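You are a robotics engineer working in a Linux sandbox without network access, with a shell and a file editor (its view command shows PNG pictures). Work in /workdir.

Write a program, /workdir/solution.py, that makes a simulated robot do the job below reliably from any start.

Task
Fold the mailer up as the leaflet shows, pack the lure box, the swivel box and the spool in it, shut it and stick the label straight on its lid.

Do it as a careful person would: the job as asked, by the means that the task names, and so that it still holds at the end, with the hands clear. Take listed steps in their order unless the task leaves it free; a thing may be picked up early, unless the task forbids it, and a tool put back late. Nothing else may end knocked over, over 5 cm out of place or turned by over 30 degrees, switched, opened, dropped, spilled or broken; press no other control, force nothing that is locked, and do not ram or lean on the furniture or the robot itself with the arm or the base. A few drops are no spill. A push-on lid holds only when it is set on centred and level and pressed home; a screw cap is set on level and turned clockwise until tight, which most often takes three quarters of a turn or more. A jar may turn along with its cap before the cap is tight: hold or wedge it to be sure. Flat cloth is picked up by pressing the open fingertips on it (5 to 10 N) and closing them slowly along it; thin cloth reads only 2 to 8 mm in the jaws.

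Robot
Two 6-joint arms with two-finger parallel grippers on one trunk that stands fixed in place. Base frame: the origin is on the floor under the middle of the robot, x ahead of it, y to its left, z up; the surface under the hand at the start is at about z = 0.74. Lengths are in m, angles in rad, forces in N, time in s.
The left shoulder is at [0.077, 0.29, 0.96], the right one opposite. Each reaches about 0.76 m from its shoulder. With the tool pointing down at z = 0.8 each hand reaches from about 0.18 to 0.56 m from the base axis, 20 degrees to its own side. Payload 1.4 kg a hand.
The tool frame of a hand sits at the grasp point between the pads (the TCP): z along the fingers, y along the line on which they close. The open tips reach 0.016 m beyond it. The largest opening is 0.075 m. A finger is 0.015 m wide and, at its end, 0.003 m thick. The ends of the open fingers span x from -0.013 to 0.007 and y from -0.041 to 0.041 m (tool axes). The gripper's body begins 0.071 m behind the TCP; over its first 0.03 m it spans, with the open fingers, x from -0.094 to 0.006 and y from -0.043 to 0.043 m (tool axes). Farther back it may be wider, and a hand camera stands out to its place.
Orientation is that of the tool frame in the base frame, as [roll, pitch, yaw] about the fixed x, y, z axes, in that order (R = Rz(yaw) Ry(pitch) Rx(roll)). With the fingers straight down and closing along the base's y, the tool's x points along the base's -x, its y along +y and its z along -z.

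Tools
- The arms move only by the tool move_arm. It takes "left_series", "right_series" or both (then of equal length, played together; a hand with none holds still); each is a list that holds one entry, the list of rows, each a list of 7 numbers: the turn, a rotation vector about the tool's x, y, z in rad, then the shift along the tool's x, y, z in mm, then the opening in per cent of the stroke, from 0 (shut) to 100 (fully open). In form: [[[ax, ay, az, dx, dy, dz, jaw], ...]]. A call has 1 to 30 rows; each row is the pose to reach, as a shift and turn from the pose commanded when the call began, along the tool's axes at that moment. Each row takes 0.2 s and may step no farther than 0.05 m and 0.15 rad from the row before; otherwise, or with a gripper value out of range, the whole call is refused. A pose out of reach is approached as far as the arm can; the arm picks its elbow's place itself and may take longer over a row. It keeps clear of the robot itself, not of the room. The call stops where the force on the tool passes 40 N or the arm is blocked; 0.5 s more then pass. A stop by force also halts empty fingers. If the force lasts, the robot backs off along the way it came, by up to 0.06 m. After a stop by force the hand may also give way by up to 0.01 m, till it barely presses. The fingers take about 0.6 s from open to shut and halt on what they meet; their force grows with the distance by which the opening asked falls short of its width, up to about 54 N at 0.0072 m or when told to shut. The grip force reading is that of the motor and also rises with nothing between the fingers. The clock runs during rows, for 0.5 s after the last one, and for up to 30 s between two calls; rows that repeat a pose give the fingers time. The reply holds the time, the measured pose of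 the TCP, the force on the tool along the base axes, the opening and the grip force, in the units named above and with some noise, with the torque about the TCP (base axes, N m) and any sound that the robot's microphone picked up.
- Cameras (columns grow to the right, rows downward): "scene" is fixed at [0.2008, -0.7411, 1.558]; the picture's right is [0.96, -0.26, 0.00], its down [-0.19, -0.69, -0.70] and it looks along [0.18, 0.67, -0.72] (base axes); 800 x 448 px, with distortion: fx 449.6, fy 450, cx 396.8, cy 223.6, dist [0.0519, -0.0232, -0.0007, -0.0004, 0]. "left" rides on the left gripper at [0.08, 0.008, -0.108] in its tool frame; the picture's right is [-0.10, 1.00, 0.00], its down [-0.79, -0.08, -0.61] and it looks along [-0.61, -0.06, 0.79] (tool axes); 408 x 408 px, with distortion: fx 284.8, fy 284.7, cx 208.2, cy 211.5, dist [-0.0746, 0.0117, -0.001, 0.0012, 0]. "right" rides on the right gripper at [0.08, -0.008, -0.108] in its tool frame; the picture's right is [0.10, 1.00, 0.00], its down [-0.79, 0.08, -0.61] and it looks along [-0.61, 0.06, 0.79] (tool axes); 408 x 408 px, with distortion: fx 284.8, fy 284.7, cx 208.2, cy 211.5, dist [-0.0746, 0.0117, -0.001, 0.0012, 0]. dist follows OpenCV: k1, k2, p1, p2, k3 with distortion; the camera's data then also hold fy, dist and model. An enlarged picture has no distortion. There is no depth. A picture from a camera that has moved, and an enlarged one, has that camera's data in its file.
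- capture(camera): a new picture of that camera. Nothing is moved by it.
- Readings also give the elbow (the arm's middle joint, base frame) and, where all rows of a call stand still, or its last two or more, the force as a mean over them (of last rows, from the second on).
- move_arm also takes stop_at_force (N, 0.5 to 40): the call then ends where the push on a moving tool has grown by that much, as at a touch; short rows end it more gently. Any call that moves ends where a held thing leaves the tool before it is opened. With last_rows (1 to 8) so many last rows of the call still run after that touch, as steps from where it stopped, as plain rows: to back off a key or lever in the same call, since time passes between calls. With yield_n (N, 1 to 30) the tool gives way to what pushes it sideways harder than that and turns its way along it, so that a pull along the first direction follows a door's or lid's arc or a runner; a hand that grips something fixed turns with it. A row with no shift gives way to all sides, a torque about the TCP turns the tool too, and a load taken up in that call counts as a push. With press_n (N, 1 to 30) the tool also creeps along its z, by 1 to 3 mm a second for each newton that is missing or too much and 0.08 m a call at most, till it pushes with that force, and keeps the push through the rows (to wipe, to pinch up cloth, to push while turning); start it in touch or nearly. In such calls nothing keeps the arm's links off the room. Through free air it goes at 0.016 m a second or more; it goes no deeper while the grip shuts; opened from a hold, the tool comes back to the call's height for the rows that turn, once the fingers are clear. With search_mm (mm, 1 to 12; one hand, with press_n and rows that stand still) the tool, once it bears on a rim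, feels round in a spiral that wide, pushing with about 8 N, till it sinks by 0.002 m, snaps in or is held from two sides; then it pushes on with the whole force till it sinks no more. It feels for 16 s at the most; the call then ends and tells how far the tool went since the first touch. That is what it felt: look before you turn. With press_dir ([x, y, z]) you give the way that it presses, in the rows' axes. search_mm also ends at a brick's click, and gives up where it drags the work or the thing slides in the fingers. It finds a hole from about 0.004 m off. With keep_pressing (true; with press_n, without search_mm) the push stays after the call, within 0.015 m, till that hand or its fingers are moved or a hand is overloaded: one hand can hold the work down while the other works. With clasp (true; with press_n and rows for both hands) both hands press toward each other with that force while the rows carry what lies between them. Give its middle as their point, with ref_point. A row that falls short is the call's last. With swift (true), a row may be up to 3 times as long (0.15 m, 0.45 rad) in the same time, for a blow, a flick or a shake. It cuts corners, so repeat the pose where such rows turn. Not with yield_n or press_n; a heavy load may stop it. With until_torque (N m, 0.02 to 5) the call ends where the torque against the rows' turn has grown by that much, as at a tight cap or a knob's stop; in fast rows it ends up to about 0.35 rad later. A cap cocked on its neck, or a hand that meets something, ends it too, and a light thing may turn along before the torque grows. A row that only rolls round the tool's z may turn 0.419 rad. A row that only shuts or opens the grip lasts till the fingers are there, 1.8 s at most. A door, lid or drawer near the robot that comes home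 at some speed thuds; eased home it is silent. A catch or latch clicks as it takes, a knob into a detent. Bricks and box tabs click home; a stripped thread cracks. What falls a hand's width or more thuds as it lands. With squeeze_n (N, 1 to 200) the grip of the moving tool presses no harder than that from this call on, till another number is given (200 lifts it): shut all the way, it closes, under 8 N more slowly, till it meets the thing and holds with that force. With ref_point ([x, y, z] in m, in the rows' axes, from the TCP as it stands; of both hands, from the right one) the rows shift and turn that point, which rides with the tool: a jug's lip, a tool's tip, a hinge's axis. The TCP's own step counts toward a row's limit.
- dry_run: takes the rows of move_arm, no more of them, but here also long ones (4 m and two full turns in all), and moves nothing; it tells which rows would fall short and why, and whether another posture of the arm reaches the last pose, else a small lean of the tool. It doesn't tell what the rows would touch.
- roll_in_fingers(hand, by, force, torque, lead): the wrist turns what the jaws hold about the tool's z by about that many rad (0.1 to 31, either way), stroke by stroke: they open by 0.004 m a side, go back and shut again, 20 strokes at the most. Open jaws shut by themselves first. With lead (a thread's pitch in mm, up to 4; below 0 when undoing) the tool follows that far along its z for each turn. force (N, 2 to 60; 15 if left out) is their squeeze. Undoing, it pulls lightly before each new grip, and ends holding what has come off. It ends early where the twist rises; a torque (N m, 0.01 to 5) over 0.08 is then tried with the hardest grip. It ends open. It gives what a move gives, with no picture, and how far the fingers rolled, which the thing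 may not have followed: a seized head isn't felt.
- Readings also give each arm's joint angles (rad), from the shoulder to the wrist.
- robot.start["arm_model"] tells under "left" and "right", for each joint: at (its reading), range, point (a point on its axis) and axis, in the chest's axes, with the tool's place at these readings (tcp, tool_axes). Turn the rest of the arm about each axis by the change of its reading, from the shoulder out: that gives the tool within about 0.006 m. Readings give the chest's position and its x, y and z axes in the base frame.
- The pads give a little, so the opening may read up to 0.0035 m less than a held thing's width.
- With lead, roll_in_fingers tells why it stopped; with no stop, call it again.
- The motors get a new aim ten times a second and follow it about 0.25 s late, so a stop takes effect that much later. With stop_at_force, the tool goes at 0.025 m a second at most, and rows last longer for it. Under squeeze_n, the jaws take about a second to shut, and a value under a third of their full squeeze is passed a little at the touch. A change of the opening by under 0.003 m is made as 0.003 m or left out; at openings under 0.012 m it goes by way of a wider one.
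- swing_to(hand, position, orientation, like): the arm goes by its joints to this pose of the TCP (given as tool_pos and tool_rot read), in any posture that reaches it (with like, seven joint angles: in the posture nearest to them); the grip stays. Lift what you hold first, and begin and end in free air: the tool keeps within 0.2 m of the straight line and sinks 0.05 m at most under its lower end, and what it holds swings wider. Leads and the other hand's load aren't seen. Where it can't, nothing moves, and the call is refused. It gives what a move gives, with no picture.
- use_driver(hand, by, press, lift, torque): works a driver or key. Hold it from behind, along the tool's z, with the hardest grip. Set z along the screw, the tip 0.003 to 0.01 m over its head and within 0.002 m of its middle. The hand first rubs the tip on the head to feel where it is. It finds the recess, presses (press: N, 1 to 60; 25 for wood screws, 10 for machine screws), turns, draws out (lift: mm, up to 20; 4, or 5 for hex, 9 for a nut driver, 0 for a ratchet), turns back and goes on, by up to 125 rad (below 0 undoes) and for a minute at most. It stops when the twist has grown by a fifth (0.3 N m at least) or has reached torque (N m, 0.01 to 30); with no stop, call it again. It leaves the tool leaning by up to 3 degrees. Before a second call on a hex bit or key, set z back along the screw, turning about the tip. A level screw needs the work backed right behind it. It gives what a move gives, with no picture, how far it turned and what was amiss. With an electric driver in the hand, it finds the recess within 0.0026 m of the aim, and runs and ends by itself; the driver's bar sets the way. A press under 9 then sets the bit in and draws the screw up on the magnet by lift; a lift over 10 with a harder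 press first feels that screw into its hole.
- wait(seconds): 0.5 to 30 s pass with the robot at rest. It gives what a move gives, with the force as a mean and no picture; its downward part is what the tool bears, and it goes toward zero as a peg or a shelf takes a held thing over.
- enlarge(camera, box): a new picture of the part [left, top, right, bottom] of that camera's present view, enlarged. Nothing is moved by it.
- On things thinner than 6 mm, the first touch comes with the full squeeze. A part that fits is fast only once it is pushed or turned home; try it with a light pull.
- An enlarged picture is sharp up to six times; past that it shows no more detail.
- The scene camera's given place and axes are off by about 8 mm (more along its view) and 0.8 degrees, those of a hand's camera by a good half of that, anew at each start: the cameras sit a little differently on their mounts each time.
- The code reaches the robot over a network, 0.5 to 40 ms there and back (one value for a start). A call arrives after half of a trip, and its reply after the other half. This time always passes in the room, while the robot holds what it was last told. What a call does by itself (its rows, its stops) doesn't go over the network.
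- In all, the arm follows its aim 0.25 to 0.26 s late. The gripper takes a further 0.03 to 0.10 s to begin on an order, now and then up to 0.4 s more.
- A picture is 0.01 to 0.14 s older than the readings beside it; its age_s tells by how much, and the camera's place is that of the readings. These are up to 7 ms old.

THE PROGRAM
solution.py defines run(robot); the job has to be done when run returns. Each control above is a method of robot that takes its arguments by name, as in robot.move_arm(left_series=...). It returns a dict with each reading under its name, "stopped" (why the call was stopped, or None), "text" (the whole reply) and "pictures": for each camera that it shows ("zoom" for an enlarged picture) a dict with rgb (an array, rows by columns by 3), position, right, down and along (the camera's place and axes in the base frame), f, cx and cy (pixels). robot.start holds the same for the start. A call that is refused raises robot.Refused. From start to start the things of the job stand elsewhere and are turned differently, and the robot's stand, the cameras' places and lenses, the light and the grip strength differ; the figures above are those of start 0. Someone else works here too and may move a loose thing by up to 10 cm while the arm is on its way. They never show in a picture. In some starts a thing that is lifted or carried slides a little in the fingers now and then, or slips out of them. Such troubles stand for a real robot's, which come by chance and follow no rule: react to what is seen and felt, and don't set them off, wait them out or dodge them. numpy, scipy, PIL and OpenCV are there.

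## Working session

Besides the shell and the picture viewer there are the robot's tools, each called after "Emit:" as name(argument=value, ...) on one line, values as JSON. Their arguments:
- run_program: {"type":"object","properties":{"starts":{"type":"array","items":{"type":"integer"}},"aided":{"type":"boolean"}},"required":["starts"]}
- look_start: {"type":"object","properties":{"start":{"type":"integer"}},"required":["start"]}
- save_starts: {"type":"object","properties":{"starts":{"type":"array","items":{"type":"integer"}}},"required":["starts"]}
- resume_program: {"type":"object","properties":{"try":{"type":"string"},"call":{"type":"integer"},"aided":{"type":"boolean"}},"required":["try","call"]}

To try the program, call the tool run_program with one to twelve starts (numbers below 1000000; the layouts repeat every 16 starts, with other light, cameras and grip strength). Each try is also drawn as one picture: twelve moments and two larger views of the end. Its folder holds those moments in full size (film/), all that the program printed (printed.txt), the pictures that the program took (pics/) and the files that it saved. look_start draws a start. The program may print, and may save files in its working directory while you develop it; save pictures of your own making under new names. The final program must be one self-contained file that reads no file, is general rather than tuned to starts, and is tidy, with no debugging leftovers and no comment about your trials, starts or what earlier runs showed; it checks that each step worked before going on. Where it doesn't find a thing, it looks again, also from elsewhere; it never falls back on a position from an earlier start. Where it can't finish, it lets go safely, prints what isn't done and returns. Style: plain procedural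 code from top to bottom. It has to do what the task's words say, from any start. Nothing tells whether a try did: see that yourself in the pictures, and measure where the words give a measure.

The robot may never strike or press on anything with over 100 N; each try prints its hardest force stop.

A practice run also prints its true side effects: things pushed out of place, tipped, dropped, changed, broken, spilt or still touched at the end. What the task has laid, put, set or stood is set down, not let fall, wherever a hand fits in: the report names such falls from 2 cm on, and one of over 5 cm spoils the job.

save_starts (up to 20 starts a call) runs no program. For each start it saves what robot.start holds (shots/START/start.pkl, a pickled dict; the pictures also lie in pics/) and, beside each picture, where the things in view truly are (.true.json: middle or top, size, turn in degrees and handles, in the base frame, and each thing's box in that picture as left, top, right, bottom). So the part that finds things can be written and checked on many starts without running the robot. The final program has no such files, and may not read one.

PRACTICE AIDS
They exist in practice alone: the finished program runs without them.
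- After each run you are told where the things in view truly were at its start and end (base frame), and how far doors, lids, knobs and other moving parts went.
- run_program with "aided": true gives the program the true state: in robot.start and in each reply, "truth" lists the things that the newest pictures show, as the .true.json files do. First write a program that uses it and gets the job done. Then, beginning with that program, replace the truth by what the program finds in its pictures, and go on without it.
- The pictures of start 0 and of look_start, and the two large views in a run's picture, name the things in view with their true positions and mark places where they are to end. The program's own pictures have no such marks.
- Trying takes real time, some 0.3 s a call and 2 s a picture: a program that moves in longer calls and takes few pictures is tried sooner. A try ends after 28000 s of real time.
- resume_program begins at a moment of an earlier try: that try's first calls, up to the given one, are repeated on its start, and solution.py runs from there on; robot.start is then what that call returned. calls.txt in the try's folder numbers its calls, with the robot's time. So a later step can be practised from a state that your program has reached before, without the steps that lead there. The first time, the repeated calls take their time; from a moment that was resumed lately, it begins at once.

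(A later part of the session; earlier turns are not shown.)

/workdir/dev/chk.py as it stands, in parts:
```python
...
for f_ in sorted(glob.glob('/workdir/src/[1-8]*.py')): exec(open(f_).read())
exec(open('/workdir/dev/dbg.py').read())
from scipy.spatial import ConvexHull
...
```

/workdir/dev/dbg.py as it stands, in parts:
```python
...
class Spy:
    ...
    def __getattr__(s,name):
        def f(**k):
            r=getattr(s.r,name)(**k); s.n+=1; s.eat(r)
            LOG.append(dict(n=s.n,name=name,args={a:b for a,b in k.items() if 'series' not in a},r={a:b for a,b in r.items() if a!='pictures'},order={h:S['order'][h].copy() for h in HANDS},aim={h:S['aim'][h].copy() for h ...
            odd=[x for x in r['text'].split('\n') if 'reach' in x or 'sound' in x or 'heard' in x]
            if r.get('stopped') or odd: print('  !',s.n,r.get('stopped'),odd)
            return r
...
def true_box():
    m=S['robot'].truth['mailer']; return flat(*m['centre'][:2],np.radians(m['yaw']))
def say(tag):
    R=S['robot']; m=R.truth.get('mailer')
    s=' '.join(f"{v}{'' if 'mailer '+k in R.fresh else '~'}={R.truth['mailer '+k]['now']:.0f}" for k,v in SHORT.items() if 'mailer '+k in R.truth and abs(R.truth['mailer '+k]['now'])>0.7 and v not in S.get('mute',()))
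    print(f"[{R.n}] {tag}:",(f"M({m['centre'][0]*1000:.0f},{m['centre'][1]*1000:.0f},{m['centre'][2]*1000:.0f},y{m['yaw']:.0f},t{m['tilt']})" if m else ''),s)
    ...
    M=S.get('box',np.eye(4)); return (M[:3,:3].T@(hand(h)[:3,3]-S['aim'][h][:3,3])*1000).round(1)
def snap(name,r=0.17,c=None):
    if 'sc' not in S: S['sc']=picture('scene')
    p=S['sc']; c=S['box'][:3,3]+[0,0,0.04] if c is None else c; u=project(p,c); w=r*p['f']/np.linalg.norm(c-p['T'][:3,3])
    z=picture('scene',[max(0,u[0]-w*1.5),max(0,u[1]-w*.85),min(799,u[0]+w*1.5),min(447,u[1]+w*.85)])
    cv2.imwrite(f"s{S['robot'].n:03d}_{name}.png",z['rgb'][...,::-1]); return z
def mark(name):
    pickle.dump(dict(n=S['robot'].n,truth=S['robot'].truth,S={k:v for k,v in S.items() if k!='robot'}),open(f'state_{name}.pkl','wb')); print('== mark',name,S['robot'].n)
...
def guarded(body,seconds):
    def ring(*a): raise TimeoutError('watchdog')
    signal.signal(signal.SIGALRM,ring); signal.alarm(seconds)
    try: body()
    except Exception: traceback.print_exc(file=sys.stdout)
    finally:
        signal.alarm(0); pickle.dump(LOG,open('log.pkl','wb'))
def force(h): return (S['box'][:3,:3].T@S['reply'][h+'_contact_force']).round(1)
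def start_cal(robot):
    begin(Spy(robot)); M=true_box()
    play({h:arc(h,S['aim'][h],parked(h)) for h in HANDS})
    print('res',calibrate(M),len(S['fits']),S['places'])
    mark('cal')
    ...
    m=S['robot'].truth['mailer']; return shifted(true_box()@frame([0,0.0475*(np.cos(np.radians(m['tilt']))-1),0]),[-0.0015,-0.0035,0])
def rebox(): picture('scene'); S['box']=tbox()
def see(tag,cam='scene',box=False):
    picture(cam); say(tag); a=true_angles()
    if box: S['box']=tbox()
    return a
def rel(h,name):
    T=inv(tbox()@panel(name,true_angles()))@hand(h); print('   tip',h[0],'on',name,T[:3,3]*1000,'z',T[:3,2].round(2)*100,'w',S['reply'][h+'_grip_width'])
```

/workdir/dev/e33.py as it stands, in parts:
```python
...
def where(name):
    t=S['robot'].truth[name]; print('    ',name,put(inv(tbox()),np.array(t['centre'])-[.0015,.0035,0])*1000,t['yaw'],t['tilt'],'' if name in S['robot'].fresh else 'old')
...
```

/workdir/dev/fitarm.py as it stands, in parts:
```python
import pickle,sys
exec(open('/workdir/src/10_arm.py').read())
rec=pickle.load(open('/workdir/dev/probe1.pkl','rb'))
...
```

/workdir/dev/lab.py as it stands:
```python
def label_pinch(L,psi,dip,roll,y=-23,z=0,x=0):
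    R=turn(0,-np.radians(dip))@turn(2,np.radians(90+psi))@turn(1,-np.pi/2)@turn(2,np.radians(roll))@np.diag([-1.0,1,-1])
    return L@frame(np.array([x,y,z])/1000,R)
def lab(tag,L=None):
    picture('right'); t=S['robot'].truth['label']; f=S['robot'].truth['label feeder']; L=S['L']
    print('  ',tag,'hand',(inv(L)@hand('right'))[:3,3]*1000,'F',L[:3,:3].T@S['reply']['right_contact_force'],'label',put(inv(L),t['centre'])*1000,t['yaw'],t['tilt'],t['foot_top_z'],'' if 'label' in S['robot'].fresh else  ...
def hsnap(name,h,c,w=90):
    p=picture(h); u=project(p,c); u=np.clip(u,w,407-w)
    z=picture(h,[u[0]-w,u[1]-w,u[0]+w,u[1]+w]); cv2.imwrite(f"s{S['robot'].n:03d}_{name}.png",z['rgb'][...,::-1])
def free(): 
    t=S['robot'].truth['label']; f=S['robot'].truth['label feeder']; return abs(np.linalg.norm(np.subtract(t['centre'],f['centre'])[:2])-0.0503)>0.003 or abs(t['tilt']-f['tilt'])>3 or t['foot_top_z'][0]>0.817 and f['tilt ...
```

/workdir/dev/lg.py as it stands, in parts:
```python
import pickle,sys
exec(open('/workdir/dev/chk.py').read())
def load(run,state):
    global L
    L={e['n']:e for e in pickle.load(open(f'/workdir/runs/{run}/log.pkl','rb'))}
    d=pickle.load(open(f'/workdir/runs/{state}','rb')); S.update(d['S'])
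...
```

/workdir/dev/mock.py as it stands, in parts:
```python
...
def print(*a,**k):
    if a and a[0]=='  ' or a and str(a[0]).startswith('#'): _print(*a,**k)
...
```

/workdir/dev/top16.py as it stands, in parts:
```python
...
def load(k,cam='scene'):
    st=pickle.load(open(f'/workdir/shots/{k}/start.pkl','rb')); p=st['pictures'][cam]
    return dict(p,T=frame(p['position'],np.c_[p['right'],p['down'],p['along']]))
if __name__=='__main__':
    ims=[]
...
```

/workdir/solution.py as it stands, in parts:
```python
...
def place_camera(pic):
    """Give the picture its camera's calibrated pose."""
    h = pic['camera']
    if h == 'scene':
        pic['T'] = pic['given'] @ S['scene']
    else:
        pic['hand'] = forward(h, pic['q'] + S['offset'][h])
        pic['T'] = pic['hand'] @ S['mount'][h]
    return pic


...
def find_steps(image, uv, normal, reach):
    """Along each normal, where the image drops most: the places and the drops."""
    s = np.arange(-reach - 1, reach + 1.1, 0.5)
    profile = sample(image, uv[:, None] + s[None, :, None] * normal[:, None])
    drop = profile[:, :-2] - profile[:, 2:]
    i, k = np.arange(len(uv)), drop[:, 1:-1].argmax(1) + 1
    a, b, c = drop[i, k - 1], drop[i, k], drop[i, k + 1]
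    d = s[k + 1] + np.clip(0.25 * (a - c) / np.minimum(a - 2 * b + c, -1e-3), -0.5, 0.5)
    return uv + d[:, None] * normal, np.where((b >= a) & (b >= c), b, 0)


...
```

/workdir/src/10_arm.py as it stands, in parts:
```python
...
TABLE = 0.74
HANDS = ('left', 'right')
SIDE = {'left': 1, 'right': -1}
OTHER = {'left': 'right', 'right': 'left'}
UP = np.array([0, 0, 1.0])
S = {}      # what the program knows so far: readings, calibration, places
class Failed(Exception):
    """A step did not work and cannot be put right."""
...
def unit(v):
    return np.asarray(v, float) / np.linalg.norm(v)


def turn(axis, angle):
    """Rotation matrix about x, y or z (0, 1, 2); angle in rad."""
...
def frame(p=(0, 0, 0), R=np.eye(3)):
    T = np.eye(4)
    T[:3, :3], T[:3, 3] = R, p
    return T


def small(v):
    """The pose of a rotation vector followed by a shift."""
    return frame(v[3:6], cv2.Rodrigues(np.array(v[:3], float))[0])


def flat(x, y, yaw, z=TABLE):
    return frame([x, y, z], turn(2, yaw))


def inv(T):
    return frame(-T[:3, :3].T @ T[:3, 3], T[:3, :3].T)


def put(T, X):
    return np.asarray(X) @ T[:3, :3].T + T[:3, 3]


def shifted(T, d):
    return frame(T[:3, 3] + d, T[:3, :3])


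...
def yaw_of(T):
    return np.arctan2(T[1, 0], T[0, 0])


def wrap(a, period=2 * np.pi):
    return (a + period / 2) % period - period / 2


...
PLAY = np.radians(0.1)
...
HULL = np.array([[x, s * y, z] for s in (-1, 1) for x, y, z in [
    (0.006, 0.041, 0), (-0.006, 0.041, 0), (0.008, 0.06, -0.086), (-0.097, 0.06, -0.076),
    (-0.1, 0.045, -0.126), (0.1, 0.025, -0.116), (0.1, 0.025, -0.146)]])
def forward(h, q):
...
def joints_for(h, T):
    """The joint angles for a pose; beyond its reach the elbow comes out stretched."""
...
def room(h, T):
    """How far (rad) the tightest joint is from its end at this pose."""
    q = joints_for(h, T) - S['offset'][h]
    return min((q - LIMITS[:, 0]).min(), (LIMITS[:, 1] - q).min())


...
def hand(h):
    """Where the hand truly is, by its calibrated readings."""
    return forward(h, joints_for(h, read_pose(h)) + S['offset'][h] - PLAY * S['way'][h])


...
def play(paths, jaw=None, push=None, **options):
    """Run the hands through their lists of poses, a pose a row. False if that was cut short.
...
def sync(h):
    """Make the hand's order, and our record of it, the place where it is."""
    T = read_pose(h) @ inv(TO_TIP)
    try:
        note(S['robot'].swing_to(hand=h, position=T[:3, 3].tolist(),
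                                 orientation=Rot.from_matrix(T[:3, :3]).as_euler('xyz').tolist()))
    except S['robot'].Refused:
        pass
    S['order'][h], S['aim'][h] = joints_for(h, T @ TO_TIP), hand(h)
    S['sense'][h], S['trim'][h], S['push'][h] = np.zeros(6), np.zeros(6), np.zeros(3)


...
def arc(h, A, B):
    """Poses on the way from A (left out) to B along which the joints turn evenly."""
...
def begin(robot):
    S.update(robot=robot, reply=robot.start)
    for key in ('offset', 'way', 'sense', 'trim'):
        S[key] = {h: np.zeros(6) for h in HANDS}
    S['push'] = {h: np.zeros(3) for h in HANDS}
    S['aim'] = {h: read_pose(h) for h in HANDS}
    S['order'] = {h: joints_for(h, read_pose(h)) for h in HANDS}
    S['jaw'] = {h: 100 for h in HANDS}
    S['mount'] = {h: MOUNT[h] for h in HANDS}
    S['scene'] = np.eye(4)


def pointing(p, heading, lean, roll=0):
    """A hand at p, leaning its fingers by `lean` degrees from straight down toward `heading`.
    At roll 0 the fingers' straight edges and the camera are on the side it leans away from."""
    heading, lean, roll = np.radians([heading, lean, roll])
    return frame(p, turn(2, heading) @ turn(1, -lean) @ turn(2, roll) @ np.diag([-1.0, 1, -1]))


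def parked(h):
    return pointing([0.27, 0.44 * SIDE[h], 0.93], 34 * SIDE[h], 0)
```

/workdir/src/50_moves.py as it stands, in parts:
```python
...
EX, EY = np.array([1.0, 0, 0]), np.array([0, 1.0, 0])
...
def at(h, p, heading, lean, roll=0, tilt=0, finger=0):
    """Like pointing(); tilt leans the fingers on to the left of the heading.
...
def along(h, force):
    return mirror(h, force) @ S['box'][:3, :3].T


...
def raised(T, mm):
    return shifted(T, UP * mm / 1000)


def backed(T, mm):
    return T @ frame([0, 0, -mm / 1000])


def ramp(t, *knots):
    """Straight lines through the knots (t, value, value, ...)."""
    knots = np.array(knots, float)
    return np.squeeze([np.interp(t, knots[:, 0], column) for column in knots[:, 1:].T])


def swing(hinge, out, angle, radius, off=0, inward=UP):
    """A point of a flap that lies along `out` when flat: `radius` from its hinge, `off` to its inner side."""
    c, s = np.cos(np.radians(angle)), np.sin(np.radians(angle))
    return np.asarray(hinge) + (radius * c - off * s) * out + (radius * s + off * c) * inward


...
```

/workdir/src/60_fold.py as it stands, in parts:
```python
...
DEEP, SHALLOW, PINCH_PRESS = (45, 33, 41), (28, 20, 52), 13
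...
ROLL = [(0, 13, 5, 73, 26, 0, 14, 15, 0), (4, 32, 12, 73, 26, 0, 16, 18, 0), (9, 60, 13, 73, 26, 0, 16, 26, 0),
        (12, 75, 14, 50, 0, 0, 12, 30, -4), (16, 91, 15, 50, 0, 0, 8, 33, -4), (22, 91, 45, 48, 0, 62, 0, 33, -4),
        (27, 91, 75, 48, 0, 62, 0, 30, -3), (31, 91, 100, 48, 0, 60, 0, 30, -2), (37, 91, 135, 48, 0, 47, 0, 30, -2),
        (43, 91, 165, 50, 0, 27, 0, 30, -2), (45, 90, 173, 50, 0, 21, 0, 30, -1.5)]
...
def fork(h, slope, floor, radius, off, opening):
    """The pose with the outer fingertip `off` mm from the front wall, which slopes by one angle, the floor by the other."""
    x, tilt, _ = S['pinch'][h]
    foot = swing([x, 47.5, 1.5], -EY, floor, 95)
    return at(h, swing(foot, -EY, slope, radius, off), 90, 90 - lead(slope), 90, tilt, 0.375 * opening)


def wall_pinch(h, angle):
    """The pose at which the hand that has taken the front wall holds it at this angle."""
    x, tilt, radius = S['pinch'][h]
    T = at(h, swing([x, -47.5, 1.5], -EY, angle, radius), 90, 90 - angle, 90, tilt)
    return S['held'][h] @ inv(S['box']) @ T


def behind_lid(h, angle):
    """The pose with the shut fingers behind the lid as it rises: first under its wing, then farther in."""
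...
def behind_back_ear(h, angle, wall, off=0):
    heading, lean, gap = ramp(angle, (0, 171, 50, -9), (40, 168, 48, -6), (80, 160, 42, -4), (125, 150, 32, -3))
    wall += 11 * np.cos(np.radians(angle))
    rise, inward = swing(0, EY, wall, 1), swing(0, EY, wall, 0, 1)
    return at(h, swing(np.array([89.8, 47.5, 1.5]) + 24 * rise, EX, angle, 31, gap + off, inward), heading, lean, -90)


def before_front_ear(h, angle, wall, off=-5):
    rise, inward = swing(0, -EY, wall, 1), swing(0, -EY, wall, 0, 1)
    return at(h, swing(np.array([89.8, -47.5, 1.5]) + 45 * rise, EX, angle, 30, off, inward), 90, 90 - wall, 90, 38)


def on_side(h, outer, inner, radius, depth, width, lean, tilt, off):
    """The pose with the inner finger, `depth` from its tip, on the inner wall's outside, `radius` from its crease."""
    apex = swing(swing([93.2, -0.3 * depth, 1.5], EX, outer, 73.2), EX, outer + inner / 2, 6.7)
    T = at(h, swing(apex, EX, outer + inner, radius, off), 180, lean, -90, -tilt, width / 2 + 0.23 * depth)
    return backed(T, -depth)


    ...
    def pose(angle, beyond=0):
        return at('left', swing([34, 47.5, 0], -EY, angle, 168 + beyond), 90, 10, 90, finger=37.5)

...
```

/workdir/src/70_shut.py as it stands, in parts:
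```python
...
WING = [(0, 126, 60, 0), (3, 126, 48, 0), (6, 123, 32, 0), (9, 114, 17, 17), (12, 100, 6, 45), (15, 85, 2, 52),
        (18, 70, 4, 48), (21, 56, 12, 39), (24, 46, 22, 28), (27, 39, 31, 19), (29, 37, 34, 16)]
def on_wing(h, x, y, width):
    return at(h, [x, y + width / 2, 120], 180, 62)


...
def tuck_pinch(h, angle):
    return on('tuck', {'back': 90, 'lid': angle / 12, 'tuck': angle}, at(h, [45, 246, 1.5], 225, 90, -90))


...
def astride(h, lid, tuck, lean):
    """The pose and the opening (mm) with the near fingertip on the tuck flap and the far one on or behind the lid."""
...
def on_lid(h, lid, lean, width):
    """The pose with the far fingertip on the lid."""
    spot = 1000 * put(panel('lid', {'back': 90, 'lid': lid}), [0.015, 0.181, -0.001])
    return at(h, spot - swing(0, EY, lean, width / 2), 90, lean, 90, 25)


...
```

View /workdir/v/m.png

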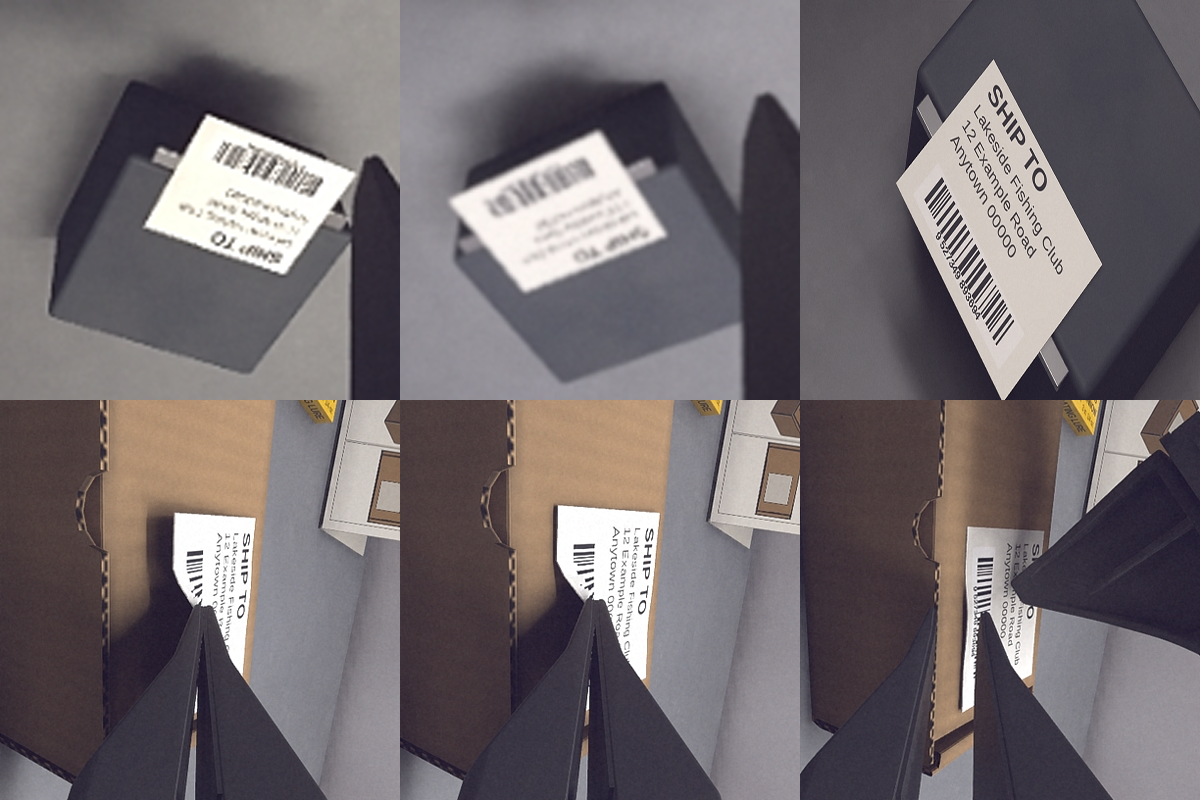

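```bash
cd /workdir && cat > dev/feas.py <<'E'
exec(open('/workdir/dev/chk.py').read()); exec(open('/workdir/dev/lab.py').read())
I4=np.eye(4); S['box']=I4; S['held']={h:I4 for h in HANDS}; S['pinch']={h:DEEP for h in HANDS}
def phases():
    S['box']=I4; P={}
    P['holder']=[('right',at('right',[42,102,2],178,45))]
    P['peel']=[('left',at('left',swing([34,47.5,0],-EY,a,177),90,10,90,finger=37.5)) for a in (0,30,60,80)]
    P['forkV']=[('left',fork('left',s,s,r,-22,80)) for s in (30,38) for r in (94,41)]+[('left',raised(fork('left',34,34,94,-24,80),45))]
    for h in HANDS:
        k=h[0]
        P['fork'+k]=[(h,fork(h,s,0,r,-21,55)) for s in (82,90) for r in (96,41)]+[(h,raised(fork(h,90,0,94,-22,55),45))]+[(h,wall_pinch(h,a)) for a in ((48,) if k=='l' else ())+(82,90)]
        T=at(h,[156,90,6],171,50,-90)
        P['bear'+k]=[(h,T)]+[(h,behind_back_ear(h,e,28)) for e in (0,60,125)]
        P['fear'+k]=[(h,backed(before_front_ear(h,0,82,-16),70))]+[(h,before_front_ear(h,e,82)) for e in (0,90,175)]
        P['roll'+k]=[(h,shifted(on_side(h,*ramp(0,*ROLL)),along(h,0.018*EX)))]+[(h,on_side(h,*ramp(t,*ROLL))) for t in (0,9,16,22,31,37,45)]+[(h,on_side(h,90,180,50,0,9.7,0,30,-1.5))]
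        P['back'+k]=[(h,backed(behind_lid(h,25),40))]+[(h,behind_lid(h,t)) for t in (25,40,58,70,80,98)]
        P['wing'+k]=[(h,on_wing(h,*ramp(t,*WING))) for t in (0,12,29)]+[(h,on_wing(h,176,64,0))]
        P['tuck'+k]=[(h,backed(tuck_pinch(h,0),65))]+[(h,tuck_pinch(h,t)) for t in (0,35,68)]
        P['shut'+k]=[(h,astride(h,*p)[0]) for p in ((6,25,10),(7,75,10),(10,120,12),(58,121,24))]+[(h,raised(astride(h,6,25,10)[0],40)),(h,on_lid(h,92,24,75))]
    P['pack']=[('left',T) for g in (at('left',[31,6,19],90,34),at('left',[-28,6,19],90,34),at('left',[0,3,34],180,25,0,-7)) for T in (g,raised(g,100))]
    return P
P=phases()
def rm(ps,M):
    return min(np.degrees(room(h,M@T)) for h,T in ps), min(put(M@T,HULL)[:,0].min() for h,T in ps)
if __name__=='__main__':
    print(' '*20+' '.join(f'{k[:6]:>6}' for k in P))
    for yaw in (-100,-90,-78):
      for cx in (0.40,0.44,0.48,0.52):
        for cy in (-0.08,0.0,0.06,0.12):
            M=flat(cx,cy,np.radians(yaw)); r=[rm(ps,M) for ps in P.values()]
            print(f'{yaw:4} {cx:.2f} {cy:5.2f} x{min(x for _,x in r)*1000:3.0f}'+' '.join(f'{a:6.0f}' if a<14 else '     .' for a,_ in r))
E
python3 dev/feas.py
```

```text
                    holder   peel  forkV  forkl  bearl  fearl  rolll  backl  wingl  tuckl  shutl  forkr  bearr  fearr  rollr  backr  wingr  tuckr  shutr   pack
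-100 0.40 -0.08 x163     .    -12      .      .      .      .      .      .      .     11    -12      .      .      .      .      .      .      5      .      .
-100 0.40  0.00 x163     .     12     13      .      .      .      .     -7      7      6      .      .      .      .      .      .      .      .      .      .
-100 0.40  0.06 x163     .      .      5      8      .     12      .    -14     -8     -1      .      .      .      .      .      .      .      .      .      .
-100 0.40  0.12 x163     .      .      2      4      6     -3      .    -26    -24    -10      .      .      .      .      .      .      .      .    -12      .
-100 0.44 -0.08 x203     .    -12      .      .    -12      .      .    -12      .    -12    -12      .      .      .      .      .      .     13      .      .
-100 0.44  0.00 x203     .    -12      .      .    -12      .      .    -12     -8    -13    -12      .      .      .      .      .      .      .      .      .
-100 0.44  0.06 x203     .     14     13      .    -12     12      .    -14    -27    -21      9      .      .      .      .      .      .      .    -12      .
-100 0.44  0.12 x203     .      .     10     13    -12     -1      .    -26    -34    -28     10      .      .      .      .      .      .      .    -12      .
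-100 0.48 -0.08 x243     .    -12      .      .    -12      .      .    -12    -12    -12    -12      .      .      .      .      .      .      .     14     -2
-100 0.48  0.00 x243     .    -12      .      .    -12      .      .    -12    -16    -12    -12      .      .      .      .      .      .      .    -12      .
-100 0.48  0.06 x243     .    -12      .      .    -12     12      .    -15    -25    -19    -12      .      .      .      .      .      .      .    -12      .
-100 0.48  0.12 x243     .     12      .      .    -12      1      .    -25    -32    -26    -12      .      .      .      .      .      .      .    -12      .
-100 0.52 -0.08 x283     .    -12      .      .    -12      .      .    -12    -12    -12    -12      .      .      .      .    -12      .      4    -12    -12
-100 0.52  0.00 x283     .    -12      .      .    -12      .      .    -12    -16    -12    -12      .      .      .      .      .      .      9    -12     11
-100 0.52  0.06 x283    -6    -12      .      .    -12     13      .    -15    -24    -18    -12      .      .      .      .      .      .     -7    -12      .
-100 0.52  0.12 x283   -12    -12      .      .    -12      2      .    -25    -31    -24    -12      .      .      .      .      .      .    -12    -12      .
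 -90 0.40 -0.08 x155     .    -12      .      .      .      .      .      .      .      .    -12      .      .      .      .      .      1      7      .      .
 -90 0.40  0.00 x155     .     11      .      .      .      .      .      .      .      .      .      .      .      .      .      .      .      .      .      .
 -90 0.40  0.06 x155     .      .      6      8      .      .      .      .      6      9      .      .      .      .      .      .      .      .      9      .
 -90 0.40  0.12 x155     .      .     -1      1      .     10      .      3     -8      5      .      .      .      .      .      .      .      .    -12      .
 -90 0.44 -0.08 x195     .    -12      .      .      .      .      .      .      .      .    -12      .      .      .      .    -12      3      5      .      .
 -90 0.44  0.00 x195     .    -12      .      .      .      .      .      .      .      .      9      .      .      .      .      .      .      .      9      .
 -90 0.44  0.06 x195     .     13     12      .      .      .      .      9      8      8      .      .      .      .      .      .      .      .    -12      .
 -90 0.44  0.12 x195     .      .      6      9      .     12      .    -13     -8     -1      .      .      .      .      .      .      .      .    -12      .
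 -90 0.48 -0.08 x235     .    -12      .      .      .      .      .     -1      .    -12    -12      .    -12      .      .    -12     -8     -9      2     -2
 -90 0.48  0.00 x235     .    -12      .      .      .      .      .    -12      .     -0    -12      .      .      .      .    -12      .     -0    -12      .
 -90 0.48  0.06 x235    -3    -12      .      .      3      .      .    -12     -1     -6    -12      .      .      .      .     -3      .    -12    -12      .
 -90 0.48  0.12 x235   -12     11     14      .    -12      .      .    -12    -25    -19      7      .      .      .      .     -8      .    -12    -12      .
 -90 0.52 -0.08 x275   -12    -12      .      .    -12      .      .    -12      .    -12    -12      .    -12      .      .    -12    -17    -13    -12    -12
 -90 0.52  0.00 x275   -12    -12      .      .    -12      .      .    -12    -12    -12    -12      .    -12      .      .    -12    -12    -12    -12      .
 -90 0.52  0.06 x275   -12    -12      .      .    -12      .      .    -12    -14    -12    -12      .    -12      .      .    -12     13    -12    -12      .
 -90 0.52  0.12 x275   -12    -12      .      .    -12      .      .    -12    -23    -17    -12      .    -12      .      .    -12      .    -12    -12      .
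 -78 0.40 -0.08 x154     .    -12      .      .      .      .      .      .      .      .      9      .      9      4      .    -21    -19     -7      .      .
 -78 0.40  0.00 x154     .      9      .      .      .      .      .      .      .      .      .      .      .      .      .    -12      1      2     13      .
 -78 0.40  0.06 x154     .      .     14     13      .      .      .      .      .      8      .      .      .      .      .    -12      .      6    -12      .
 -78 0.40  0.12 x154     7      .      3      2      .      .      .      .      6      1      .      .      .      .      .    -12      .    -12    -12      .
 -78 0.44 -0.08 x194     .    -12      .      .      .      .      .      .      .      .    -12      .    -12      5      .    -21    -31    -24      8      1
 -78 0.44  0.00 x194    11    -12      .      .      .      .      .      .      .      .      .      .    -12      .      .    -12    -19    -15    -12      .
 -78 0.44  0.06 x194   -12     11      .      .      .      .      .      .      .      .      .      .    -12      .      .    -12     -2    -12    -12      .
 -78 0.44  0.12 x194   -12      .      8     10      .      .      .      .     10      9      .      .    -12      .      .    -12      8    -12    -12      .
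 -78 0.48 -0.08 x234   -12    -12      .      .      .      .      .      .      .      .    -12      .    -12      6      .    -21    -29    -23    -12    -12
 -78 0.48  0.00 x234   -12    -12      .      .      .      .      .      .      .      .    -12      .    -12      .      .    -12    -19    -14    -12      .
 -78 0.48  0.06 x234   -12    -12      .      .      .      .      .      .      .      .     13      .    -12      .      .    -12    -12    -12    -12      .
 -78 0.48  0.12 x234   -12     10      .      .      .      .      .      .     14     13      .      .    -12      .      .    -12    -12    -12    -12      .
 -78 0.52 -0.08 x274   -12    -12      .      .      .      .      .      .      .      1    -12      .    -12      6      .    -21    -28    -21    -12    -12
 -78 0.52  0.00 x274   -12    -12      .      .      .      .      .      .      .      .    -12      .    -12      .      .    -12    -18    -13    -12      .
 -78 0.52  0.06 x274   -12    -12      .      .      .      .      .      .      .     13    -12      .    -12      .      .    -12    -12    -12    -12      .
 -78 0.52  0.12 x274   -12    -12      .      .      .      .      .    -12     12      3    -12    -12    -12      .      .    -12    -12    -12    -12      .
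```

```bash
cd /workdir && mkdir -p old && cp -r src old/src_0010 && cat > src/20_cam.py <<'E'


# ---------------------------------------------------------------- the hands' cameras

def nominal_mount(s):
    along = unit([-0.6086, -0.0602 * s, 0.7912])
    right = unit(np.cross([-0.7875, -0.0775 * s, -0.6114], along))
    return frame([0.08, 0.0078 * s, -0.1238], np.c_[right, np.cross(along, right), along])


def block(xs, ys, zs):
    return np.array([[x, y, z] for x in xs for y in ys for z in zs]) / 1000


MOUNT = {h: nominal_mount(SIDE[h]) for h in HANDS}
TIP_MARKS = np.array([[0.0064, -0.039, -0.0032], [0.0064, 0.039, -0.0032]])     # open fingertips, as pictured
FINGER = np.vstack([block((-6, 7), (0, 3), (0,)), block((-100, 7), (0, 25), (-76, -90))])
GRIPPER = [block((-100, 8), (-48, 48), (-126, -85)), block((-82, -6), (-38, 38), (-260, -126)),
           block((0, 103), (-25, 25), (-150, -112))]
# The table top, seen from above, in cells.
CELL = 0.004
GRID = np.stack(np.meshgrid(np.arange(0.1, 1, CELL), np.arange(-0.8, 0.8, CELL), TABLE, indexing='ij'), -1)[:, :, 0]


def place_camera(pic):
    """Give the picture its camera's calibrated pose."""
    h = pic['camera']
    pic['hand'] = forward(h, pic['q'] + S['offset'][h])
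    pic['T'] = pic['hand'] @ S['mount'][h]
    return pic


def picture(h):
    """A picture from this hand, with its brightness, its tints against the grey table, and what the hands hide."""
    pic = dict(S['robot'].capture(camera=h)['pictures'][h], camera=h)
    axes = Rot.from_matrix(np.c_[pic['right'], pic['down'], pic['along']]).as_matrix()
    pic['q'] = joints_for(h, frame(pic['position'], axes) @ inv(MOUNT[h])) - PLAY * S['way'][h]
    place_camera(pic)
    parts = []
    for k, T in ((h, pic['hand']), (OTHER[h], hand(OTHER[h]))):
        finger = FINGER + [0, S['reply'][k + '_grip_width'] / 2, 0]
        parts += [put(T, X) for X in [finger, finger * [1, -1, 1]] + GRIPPER[:1 if k == h else 3]]
    pic['hidden'] = grown(shade(pic, [X for X in parts if put(inv(pic['T']), X)[:, 2].min() > 0.01]), 4)
    return tint(pic)


def tint(pic):
    rgb = cv2.GaussianBlur(pic['rgb'].astype(np.float32), (0, 0), 0.8) + 1
    if pic['camera'] not in S['grey']:
        plain = rgb[(pic['hidden'] == 0) & (np.abs(np.log(rgb[..., 0] / rgb[..., 2])) < 0.2)]
        S['grey'][pic['camera']] = np.median(plain[plain[:, 1] > np.median(plain[:, 1])], 0)
    r, g, b = np.log(rgb / S['grey'][pic['camera']]).transpose(2, 0, 1)
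    pic.update(light=(r + g + b) / 3, red=r - b, green=g - (r + b) / 2)
    return pic


def project(pic, X, T=None):
    T = pic['T'] if T is None else T
    d = (np.asarray(X) - T[:3, 3]) @ T[:3, :3]
    depth = np.maximum(d[..., 2], 1e-3)
    x, y = d[..., 0] / depth, d[..., 1] / depth
    k1, k2, p1, p2 = pic['dist'][:4]
    r2 = np.minimum(x * x + y * y, 1.5)
    f = 1 + k1 * r2 + k2 * r2 * r2
    x, y = x * f + 2 * p1 * x * y + p2 * (r2 + 2 * x * x), y * f + p1 * (r2 + 2 * y * y) + 2 * p2 * x * y
    return np.stack([pic['cx'] + pic['f'] * x, pic['cy'] + pic['fy'] * y], -1)


def unproject(pic, uv, z):
    """The points at height z that show at these pixels."""
    K = np.array([[pic['f'], 0, pic['cx']], [0, pic['fy'], pic['cy']], [0, 0, 1]])
    rays = cv2.undistortPoints(np.reshape(uv, (-1, 1, 2)).astype(float), K, np.array(pic['dist'], float))[:, 0]
    rays = np.c_[rays, np.ones(len(rays))] @ pic['T'][:3, :3].T
    return pic['T'][:3, 3] + rays * (z - pic['T'][2, 3]) / np.minimum(rays[:, 2:], -0.05)


def sample(image, uv):
    uv = np.clip(uv, -9, 9999).astype(np.float32)
    if uv.ndim == 2:
        return sample(image, uv[None])[0]
    return cv2.remap(image, uv[..., 0], uv[..., 1], cv2.INTER_LINEAR, borderMode=cv2.BORDER_REPLICATE)


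def in_sight(pic, uv, border=3):
    return (uv.min(-1) > border) & (uv.max(-1) < len(pic['rgb']) - 1 - border) & (sample(pic['hidden'], uv) == 0)


def overhead(pic, image):
    """An image laid out on the table's cells; 0 where those are not in sight."""
    uv = project(pic, GRID)
    return sample(image.astype(np.float32), uv) * in_sight(pic, uv)


def cells(X):
    """Where points of the room lie in an overhead image."""
    return ((np.asarray(X) - GRID[0, 0]) / CELL)[..., 1::-1]


def filled(shape, point_sets):
    """A mask of the convex hulls of these sets of pixels."""
    mask = np.zeros(shape[:2], np.uint8)
    for uv in point_sets:
        cv2.fillConvexPoly(mask, cv2.convexHull(np.int32(8 * np.clip(uv, -9999, 9999))), 1, shift=3)
    return mask


def shade(pic, solids):
    return filled(pic['rgb'].shape, [project(pic, X) for X in solids])


def distances(mask):
    """How far (pixels) each pixel is from the mask."""
    return cv2.distanceTransform(np.uint8(mask == 0), cv2.DIST_L2, 5)


def grown(mask, by):
    return np.uint8(distances(mask) <= by)


def find_steps(image, uv, normal, reach):
    """Along each normal, where the image drops most: the places and the drops."""
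    s = np.arange(-reach - 1, reach + 1.1, 0.5)
    profile = sample(image, uv[:, None] + s[None, :, None] * normal[:, None])
    drop = profile[:, :-2] - profile[:, 2:]
    i, k = np.arange(len(uv)), drop[:, 1:-1].argmax(1) + 1
    a, b, c = drop[i, k - 1], drop[i, k], drop[i, k + 1]
    d = s[k + 1] + np.clip(0.25 * (a - c) / np.minimum(a - 2 * b + c, -1e-3), -0.5, 0.5)
    return uv + d[:, None] * normal, np.where((b >= a) & (b >= c), b, 0)


def outline(pic, solids):
    """Points on the outline of convex solids, as weights on their corners, and the outward normals in the picture."""
    uv, first, spots = project(pic, np.vstack(solids)), 0, []
    for solid in solids:
        ring = first + cv2.convexHull(np.float32(uv[first:first + len(solid)]), returnPoints=False).ravel()
        first += len(solid)
        for i, j in zip(ring, np.roll(ring, -1)):
            n = int(min(np.linalg.norm(uv[j] - uv[i]), 400) / 4 + 0.5)
            spots += [(i, j, (k + 0.5) / n) for k in range(n)]
    i, j, t = map(np.array, zip(*spots))
    weights = np.eye(len(uv))[i] * (1 - t[:, None]) + np.eye(len(uv))[j] * t[:, None]
    normal = (uv[j] - uv[i])[:, ::-1] * [1, -1] / np.linalg.norm(uv[j] - uv[i], axis=1)[:, None]
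    outside = sample(shade(pic, solids), weights @ uv + 2.5 * normal) == 0
    return weights[outside], normal[outside]


def fit_shape(pic, image, model, guess, spread, reaches=(9, 5, 3)):
    """Fit the outline of model(figures), a list of convex solids, to where the image drops from 1 to 0.
    Returns the figures and the share of the outline in sight that is matched."""
    guess, figures, share = np.array(guess, float), np.array(guess, float), 0
    for reach in reaches:
        weights, normal = outline(pic, model(figures))
        edge, drop = find_steps(image, project(pic, weights @ np.vstack(model(figures))), normal, reach)
        seen = in_sight(pic, edge) & in_sight(pic, edge + 3 * normal)
        ok = seen & (drop > 0.1)
        if ok.sum() < 12:
            return figures, 0
        weights, normal, edge = weights[ok], normal[ok], edge[ok]
        fit = least_squares(lambda v: np.r_[np.sum((project(pic, weights @ np.vstack(model(v))) - edge) * normal, 1),
                                            (v - guess) / spread],
                            figures, loss='cauchy', f_scale=reach / 3, x_scale=spread, max_nfev=6)
        figures, share = fit.x, np.sum(np.abs(fit.fun[:ok.sum()]) < 2) / seen.sum()
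    return figures, share


def view_pose(h, target, heading, lean, roll, distance, up=0.1):
    """The hand's pose at which the target shows above the fingertips: `up` from the picture's middle, as a slope."""
    T = pointing([0, 0, 0], heading, lean, roll)
    return shifted(T, target - put(T @ MOUNT[h], distance * unit([0, -up, 1])))
E
python3 - <<'E'
s=open('/workdir/src/10_arm.py').read()
s=s.replace("    S['scene'] = np.eye(4)\n","    S.update(grey={}, held={}, pinch={}, angles={})\n")
open('/workdir/src/10_arm.py','w').write(s)
E
cat > src/30_blank.py <<'E'


# ---------------------------------------------------------------- the flat blank, and calibration on it
# The mailer's frame: origin on the table under the middle of its floor, x to its right, y toward its lid.

CARD = 0.003
HALF_OUTLINE = [
    (0, -109.6), (5.5, -111), (9.6, -115), (11.1, -120.5), (90.3, -120.5), (90.3, -118.7), (108.6, -117.3),
    (133.2, -102.5), (133.2, -55), (129.3, -51), (100, -49), (166.9, -49), (166.9, -44.7), (244.2, -41.7),
    (244.2, -10.5), (247, -8), (247, 8), (244.2, 10.5), (244.2, 41.7), (166.9, 44.7), (166.9, 49), (100, 49),
    (129.3, 51), (133.2, 55), (133.2, 102.5), (108.6, 117.3), (90.3, 118.7), (92.1, 124.6), (102.9, 127.8),
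    (113.9, 133.3), (123.4, 139.9), (138.2, 153.7), (146, 163), (146, 183.5), (82.6, 206.3), (82.6, 213.3),
    (77.4, 213.3), (77.4, 258.5), (76.2, 265.3), (72, 272.7), (64, 278.4), (55.7, 280)]
OUTLINE = np.array([(x, y, 0) for x, y in HALF_OUTLINE] + [(-x, y, 0) for x, y in HALF_OUTLINE[:0:-1]]) / 1000


def blank_edges():
    """Points along the top of the blank's edge, its slits left out, and the edge's direction at each."""
    P, D = [], []
    for a, b in zip(OUTLINE, np.roll(OUTLINE, -1, 0)):
        length = np.linalg.norm(b - a) - 0.004
        n = max(1, int(length / 0.006)) if length > 0.001 else 0
        P += [a + unit(b - a) * (0.002 + (k + 0.5) / n * length) + CARD * UP for k in range(n)]
        D += [unit(b - a)] * n
    x, y = np.abs(P)[:, 0], np.array(P)[:, 1]
    slit = (x < 0.137) & (np.abs(np.abs(y) - 0.05) < 0.004) | (x < 0.1) & (np.abs(y - 0.122) < 0.006)
    return np.array(P)[~slit], np.array(D)[~slit]


EDGE, EDGE_WAY = blank_edges()


def card_in(pic):
    """An image that is 1 on card and 0 on grey things."""
    return np.clip(pic['red'] / 0.3 - 0.1, 0, 1) * np.clip(3 - pic['green'] / 0.1, 0, 1)


def find_blank(pics, yaws):
    """The blank's rough place, or None."""
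    evidence = np.clip(sum(overhead(pic, 2 * card_in(pic) - 1) for pic in pics), -1, 1)
    found = []
    for yaw in yaws:
        shape = np.zeros((151, 151), np.float32)
        cv2.fillPoly(shape, [np.int32((OUTLINE @ turn(2, yaw).T)[:, 1::-1] / CELL + 75.5)], 1)
        match = cv2.filter2D(evidence, -1, shape / shape.sum(), borderType=cv2.BORDER_CONSTANT)
        found.append((match.max(), *GRID.reshape(-1, 3)[match.argmax(), :2], yaw))
    return flat(*max(found)[1:]) if max(found)[0] > 0.2 else None


def fit_blank(pic, M):
    """Match the outline of the blank, which lies roughly at M, in one picture whose camera's pose is in doubt."""
    M = find_blank([pic], yaw_of(M) + np.radians(np.arange(-12, 13, 4)))
    if M is None:
        return None
    tan = cv2.GaussianBlur(pic['rgb'][..., 0].astype(np.float32) - pic['rgb'][..., 2], (0, 0), 0.7)
    C = inv(M) @ pic['T']
    for reach in (16, 10, 5, 3):
        uv = project(pic, EDGE, C)
        n = (project(pic, EDGE + 0.001 * EDGE_WAY, C) - uv)[:, ::-1] * [-1, 1]
        n /= np.linalg.norm(n, axis=1)[:, None] + 1e-9
        e, drop = find_steps(tan, uv, n, reach)
        ok = in_sight(pic, e) & (drop > 5)
        if ok.sum() < 50:
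            return None
        fit = least_squares(lambda v: np.r_[np.sum((project(pic, EDGE[ok], C @ small(v)) - e[ok]) * n[ok], 1), 20 * v],
                            np.zeros(6), loss='cauchy', f_scale=max(0.4, reach / 8), x_scale=[0.01] * 3 + [0.003] * 3,
                            max_nfev=12)
        C = C @ small(fit.x)
    good = np.flatnonzero(ok)[np.abs(fit.fun[:-6]) < 0.8]
    if len(good) < max(60, 0.7 * ok.sum()):
        return None
    return dict(pic=pic, P=EDGE[good[::3]], e=e[good[::3]], n=n[good[::3]])


def clear_way(h, path, floor):
    hull = np.vstack([put(T, HULL) for T in path])
    return hull[:, 2].min() > floor and hull[:, 0].max() < 0.62 and min(room(h, T) for T in path) > 0.1


def calibration_views(h, M, count):
    """Views of the blank in arm postures that differ as much as they can."""
    target = put(M, [0, 0.04, 0])
    views = [view_pose(h, target, -SIDE[h] * heading, lean, roll, distance)
             for heading in (-20, 20, 60, 100, 140) for lean in (0, 20, 40) for roll in (-120, -80, -40, 0, 40, 80, 120)
             for distance in (0.29, 0.36)]
    views = [T for T in views if clear_way(h, [T], 0.835) and (T @ MOUNT[h])[2, 2] < -0.6
             and put(T, HULL)[:, 0].min() > 0.2 and SIDE[h] * T[1, 3] > -0.17]
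    Q = np.array([joints_for(h, T) for T in views]) * [2, 1.5, 1.5, 1.5, 1.5, 0.6]
    chosen = [int(np.argmin(np.linalg.norm(Q - Q.mean(0), axis=1)))]
    while len(chosen) < min(count, len(views)):
        chosen.append(int(np.argmax(np.linalg.norm(Q[:, None] - Q[chosen], axis=2).min(1))))
    return [views[i] for i in chosen[:1] + sorted(chosen[1:], key=lambda i: Q[i, 5])]


def find_fingertips(pics):
    """The two open fingertips: what stays dark in all of a hand camera's pictures."""
    still = np.percentile([p['rgb'][..., 0] for p in pics], 80, axis=0).astype(np.float32)
    tips = []
    for left in (90, 248):
        patch = cv2.resize(still[140:220, left:left + 80], None, fx=5, fy=5, interpolation=cv2.INTER_CUBIC)
        dark = (patch < np.percentile(patch, [3, 60]).mean()).astype(np.uint8)
        _, labels, stats, _ = cv2.connectedComponentsWithStats(dark)
        v, u = np.nonzero(labels == 1 + stats[1:, 4].argmax())
        end = v < v.min() + 20
        tips.append([(u[end].mean() - 2) / 5 + left, (v[end].mean() - 2) / 5 + 140])
    return np.array(tips)


def solve_calibration(pics, M):
    """Set the joint offsets, camera mounts and blank's place that best explain the pictures. False if they don't."""
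    fits = [fit for fit in (fit_blank(pic, M) for pic in pics) if fit]
    own = {h: [pic for pic in pics if pic['camera'] == h] for h in HANDS}
    tips = {h: find_fingertips(own[h]) for h in HANDS}
    aims = {h: joints_for(h, S['aim'][h]) - S['offset'][h] for h in HANDS}
    spread = np.tile([0.04] * 6 + [0.008] * 3 + [0.005] * 3, 2)

    def errors(v):
        for k, h in enumerate(HANDS):
            S['offset'][h], S['mount'][h] = v[12 * k:12 * k + 6], MOUNT[h] @ small(v[12 * k + 6:12 * k + 12])
        S['box'] = flat(*v[24:])
        seen = [project(f['pic'], f['P'], inv(S['box']) @ place_camera(f['pic'])['T']) - f['e'] for f in fits]
        return [0.35 * np.sum(d * f['n'], 1) for d, f in zip(seen, fits)] + [v[:24] / spread] + [
            2 * (project(own[h][0], TIP_MARKS, S['mount'][h]) - tips[h]).ravel() for h in HANDS]

    start = np.r_[np.zeros(24), M[:2, 3], yaw_of(M)]
    solved = least_squares(lambda v: np.concatenate(errors(v)), start, loss='soft_l1', x_scale=0.01, max_nfev=20).x
    misfit = np.array([np.median(np.abs(e)) / 0.35 for e in errors(solved)[:len(fits)]])
    print('cal', misfit, solved[24:] * [1000, 1000, 57.3])
    good = min(sum(f['pic']['camera'] == h for f in fits) for h in HANDS) >= 4 and np.percentile(misfit, 85) < 2
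    errors(solved if good else start)
    for h in HANDS:
        S['aim'][h] = forward(h, aims[h] + S['offset'][h])
    for pic in pics:
        place_camera(pic)
    return good


def survey(h):
    """Pictures of this hand's half of the table, from high up."""
    pics = []
    for x, y, z, heading, lean in ((0.27, 0.09, 1.0, -20, 0), (0.42, 0.1, 1.08, -15, 26), (0.42, 0.36, 1.08, 12, 26),
                                   (0.26, 0.36, 1.0, 10, 0)):
        T = pointing([x, y * SIDE[h], z], heading * SIDE[h], lean)
        play({h: arc(h, S['aim'][h], T) + [T]}, {h: 100})
        pics.append(picture(h))
    play({h: arc(h, S['aim'][h], parked(h))})
    return pics


def calibrate():
    """Find the blank and calibrate both arms on it. Returns the pictures of the table."""
    play({h: arc(h, S['aim'][h], parked(h)) for h in HANDS})
    for attempt in range(3):
        overview = survey('left') + survey('right')
        M, pics = find_blank(overview, np.radians(np.arange(0, 360, 5))), []
        for h in HANDS if M is not None else ():
            for T in calibration_views(h, M, 7):
                path = arc(h, S['aim'][h], T)
                if clear_way(h, path, 0.825) and play({h: path + [T]}):
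                    pics.append(picture(h))
            play({h: arc(h, S['aim'][h], parked(h))})
        if pics and solve_calibration(overview + pics, M):
            return overview
    raise Failed('the flat mailer was not found')
E
python3 - <<'E'
s=open('/workdir/dev/dbg.py').read()
i=s.index('def snap('); j=s.index('def mark(')
s=s[:i]+'''def peek(cam='scene'): return S['robot'].capture(camera=cam)['pictures'][cam]
def snap(name,r=0.17,c=None):
    if 'sc2' not in S: p=peek(); S['sc2']=dict(p,T=frame(p['position'],np.c_[p['right'],p['down'],p['along']]))
    p=S['sc2']; c=S['box'][:3,3]+[0,0,0.04] if c is None else c; u=project(p,c); w=r*p['f']/np.linalg.norm(c-p['T'][:3,3])
    z=S['robot'].enlarge(camera='scene',box=[int(b) for b in [max(0,u[0]-w*1.5),max(0,u[1]-w*.85),min(799,u[0]+w*1.5),min(447,u[1]+w*.85)]])['pictures']['zoom']
    cv2.imwrite(f"s{S['robot'].n:03d}_{name}.png",z['rgb'][...,::-1]); return z
'''+s[j:]
i=s.index('def start_cal('); j=s.index('KEYS=')
s=s[:i]+s[j:]
s=s.replace("picture('scene'); S['box']","peek(); S['box']").replace("picture(cam); say(tag)","peek(cam); say(tag)")
open('/workdir/dev/dbg.py','w').write(s)
E
cat > dev/e35.py <<'E'
def run(robot):
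    def body():
        begin(Spy(robot)); t=time.process_time()
        S['overview']=calibrate(); M=true_box(); print('err',(S['box']-M)[:2,3]*1000,np.degrees(wrap(yaw_of(S['box'])-yaw_of(M))),'cpu',time.process_time()-t)
        mark('cal')
    guarded(body,900)
E
cat > /tmp/a.py <<'E'
exec(open('/workdir/dev/chk.py').read())
class R:
    def capture(s,camera): return dict(pictures=s.start['pictures'])
ims=[]
for k in range(16):
    r=R(); r.start=pickle.load(open(f'/workdir/shots/{k}/start.pkl','rb')); begin(r)
    pics=[picture(h) for h in HANDS]; t=time.time(); M=find_blank(pics,np.radians(np.arange(0,360,5))); t=time.time()-t
    m=[t for c in ('scene','left','right') for t in json.load(open(f'/workdir/shots/{k}/pics/000_{c}.true.json'))['things'] if t['name']=='mailer'][0]
    f=[fit_blank(p,M) for p in pics]
    print(k,(M[:2,3]-m['centre'][:2])*1000,round(wrap(np.degrees(yaw_of(M))-m['yaw'],360)),[len(x['P']) if x else None for x in f],round(t,2))
    if k<4: im=pics[1]['rgb'].copy(); im[pics[1]['hidden']>0,1]+=60; ims.append(im)
for h in HANDS:
  for x, y, z, heading, lean in ((0.27, 0.09, 1.0, -20, 0), (0.42, 0.1, 1.08, -15, 26), (0.42, 0.36, 1.08, 12, 26),(0.26, 0.36, 1.0, 10, 0)):
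    T = pointing([x, y * SIDE[h], z], heading * SIDE[h], lean); print(np.degrees(room(h,T)).round(),put(T,HULL)[:,0].min().round(3),end='; ')
cv2.imwrite('/workdir/v/m.png',np.hstack(ims)[...,::-1])
E
python3 /tmp/a.py
```

```text
0 [1. 5.] 0 [54, 66] 0.26
1 [-6. -5.] -2 [46, 59] 0.25
2 [-8. 11.] 0 [22, 46] 0.25
3 [-4. -3.] 5 [24, 62] 0.25
4 [ 4. -4.] -2 [40, 20] 0.25
5 [4. 1.] -1 [36, 56] 0.25
6 [12. 21.] 1 [None, 49] 0.24
7 [ 10. -11.] 2 [58, None] 0.24
8 [-2. -7.] -4 [27, 62] 0.25
9 [10. 12.] -3 [None, 44] 0.25
10 [ 2. -8.] 1 [40, 63] 0.25
11 [  0. -24.] -3 [23, 61] 0.26
12 [6. 6.] 1 [35, 57] 0.27
13 [3. 7.] -1 [36, 48] 0.26
14 [12.  5.] 1 [50, 51] 0.26
15 [ 5. 18.] -1 [24, 58] 0.26
2.0 0.167; 7.0 0.265; 12.0 0.264; 4.0 0.157; 2.0 0.167; 7.0 0.265; 12.0 0.264; 4.0 0.157; 
```

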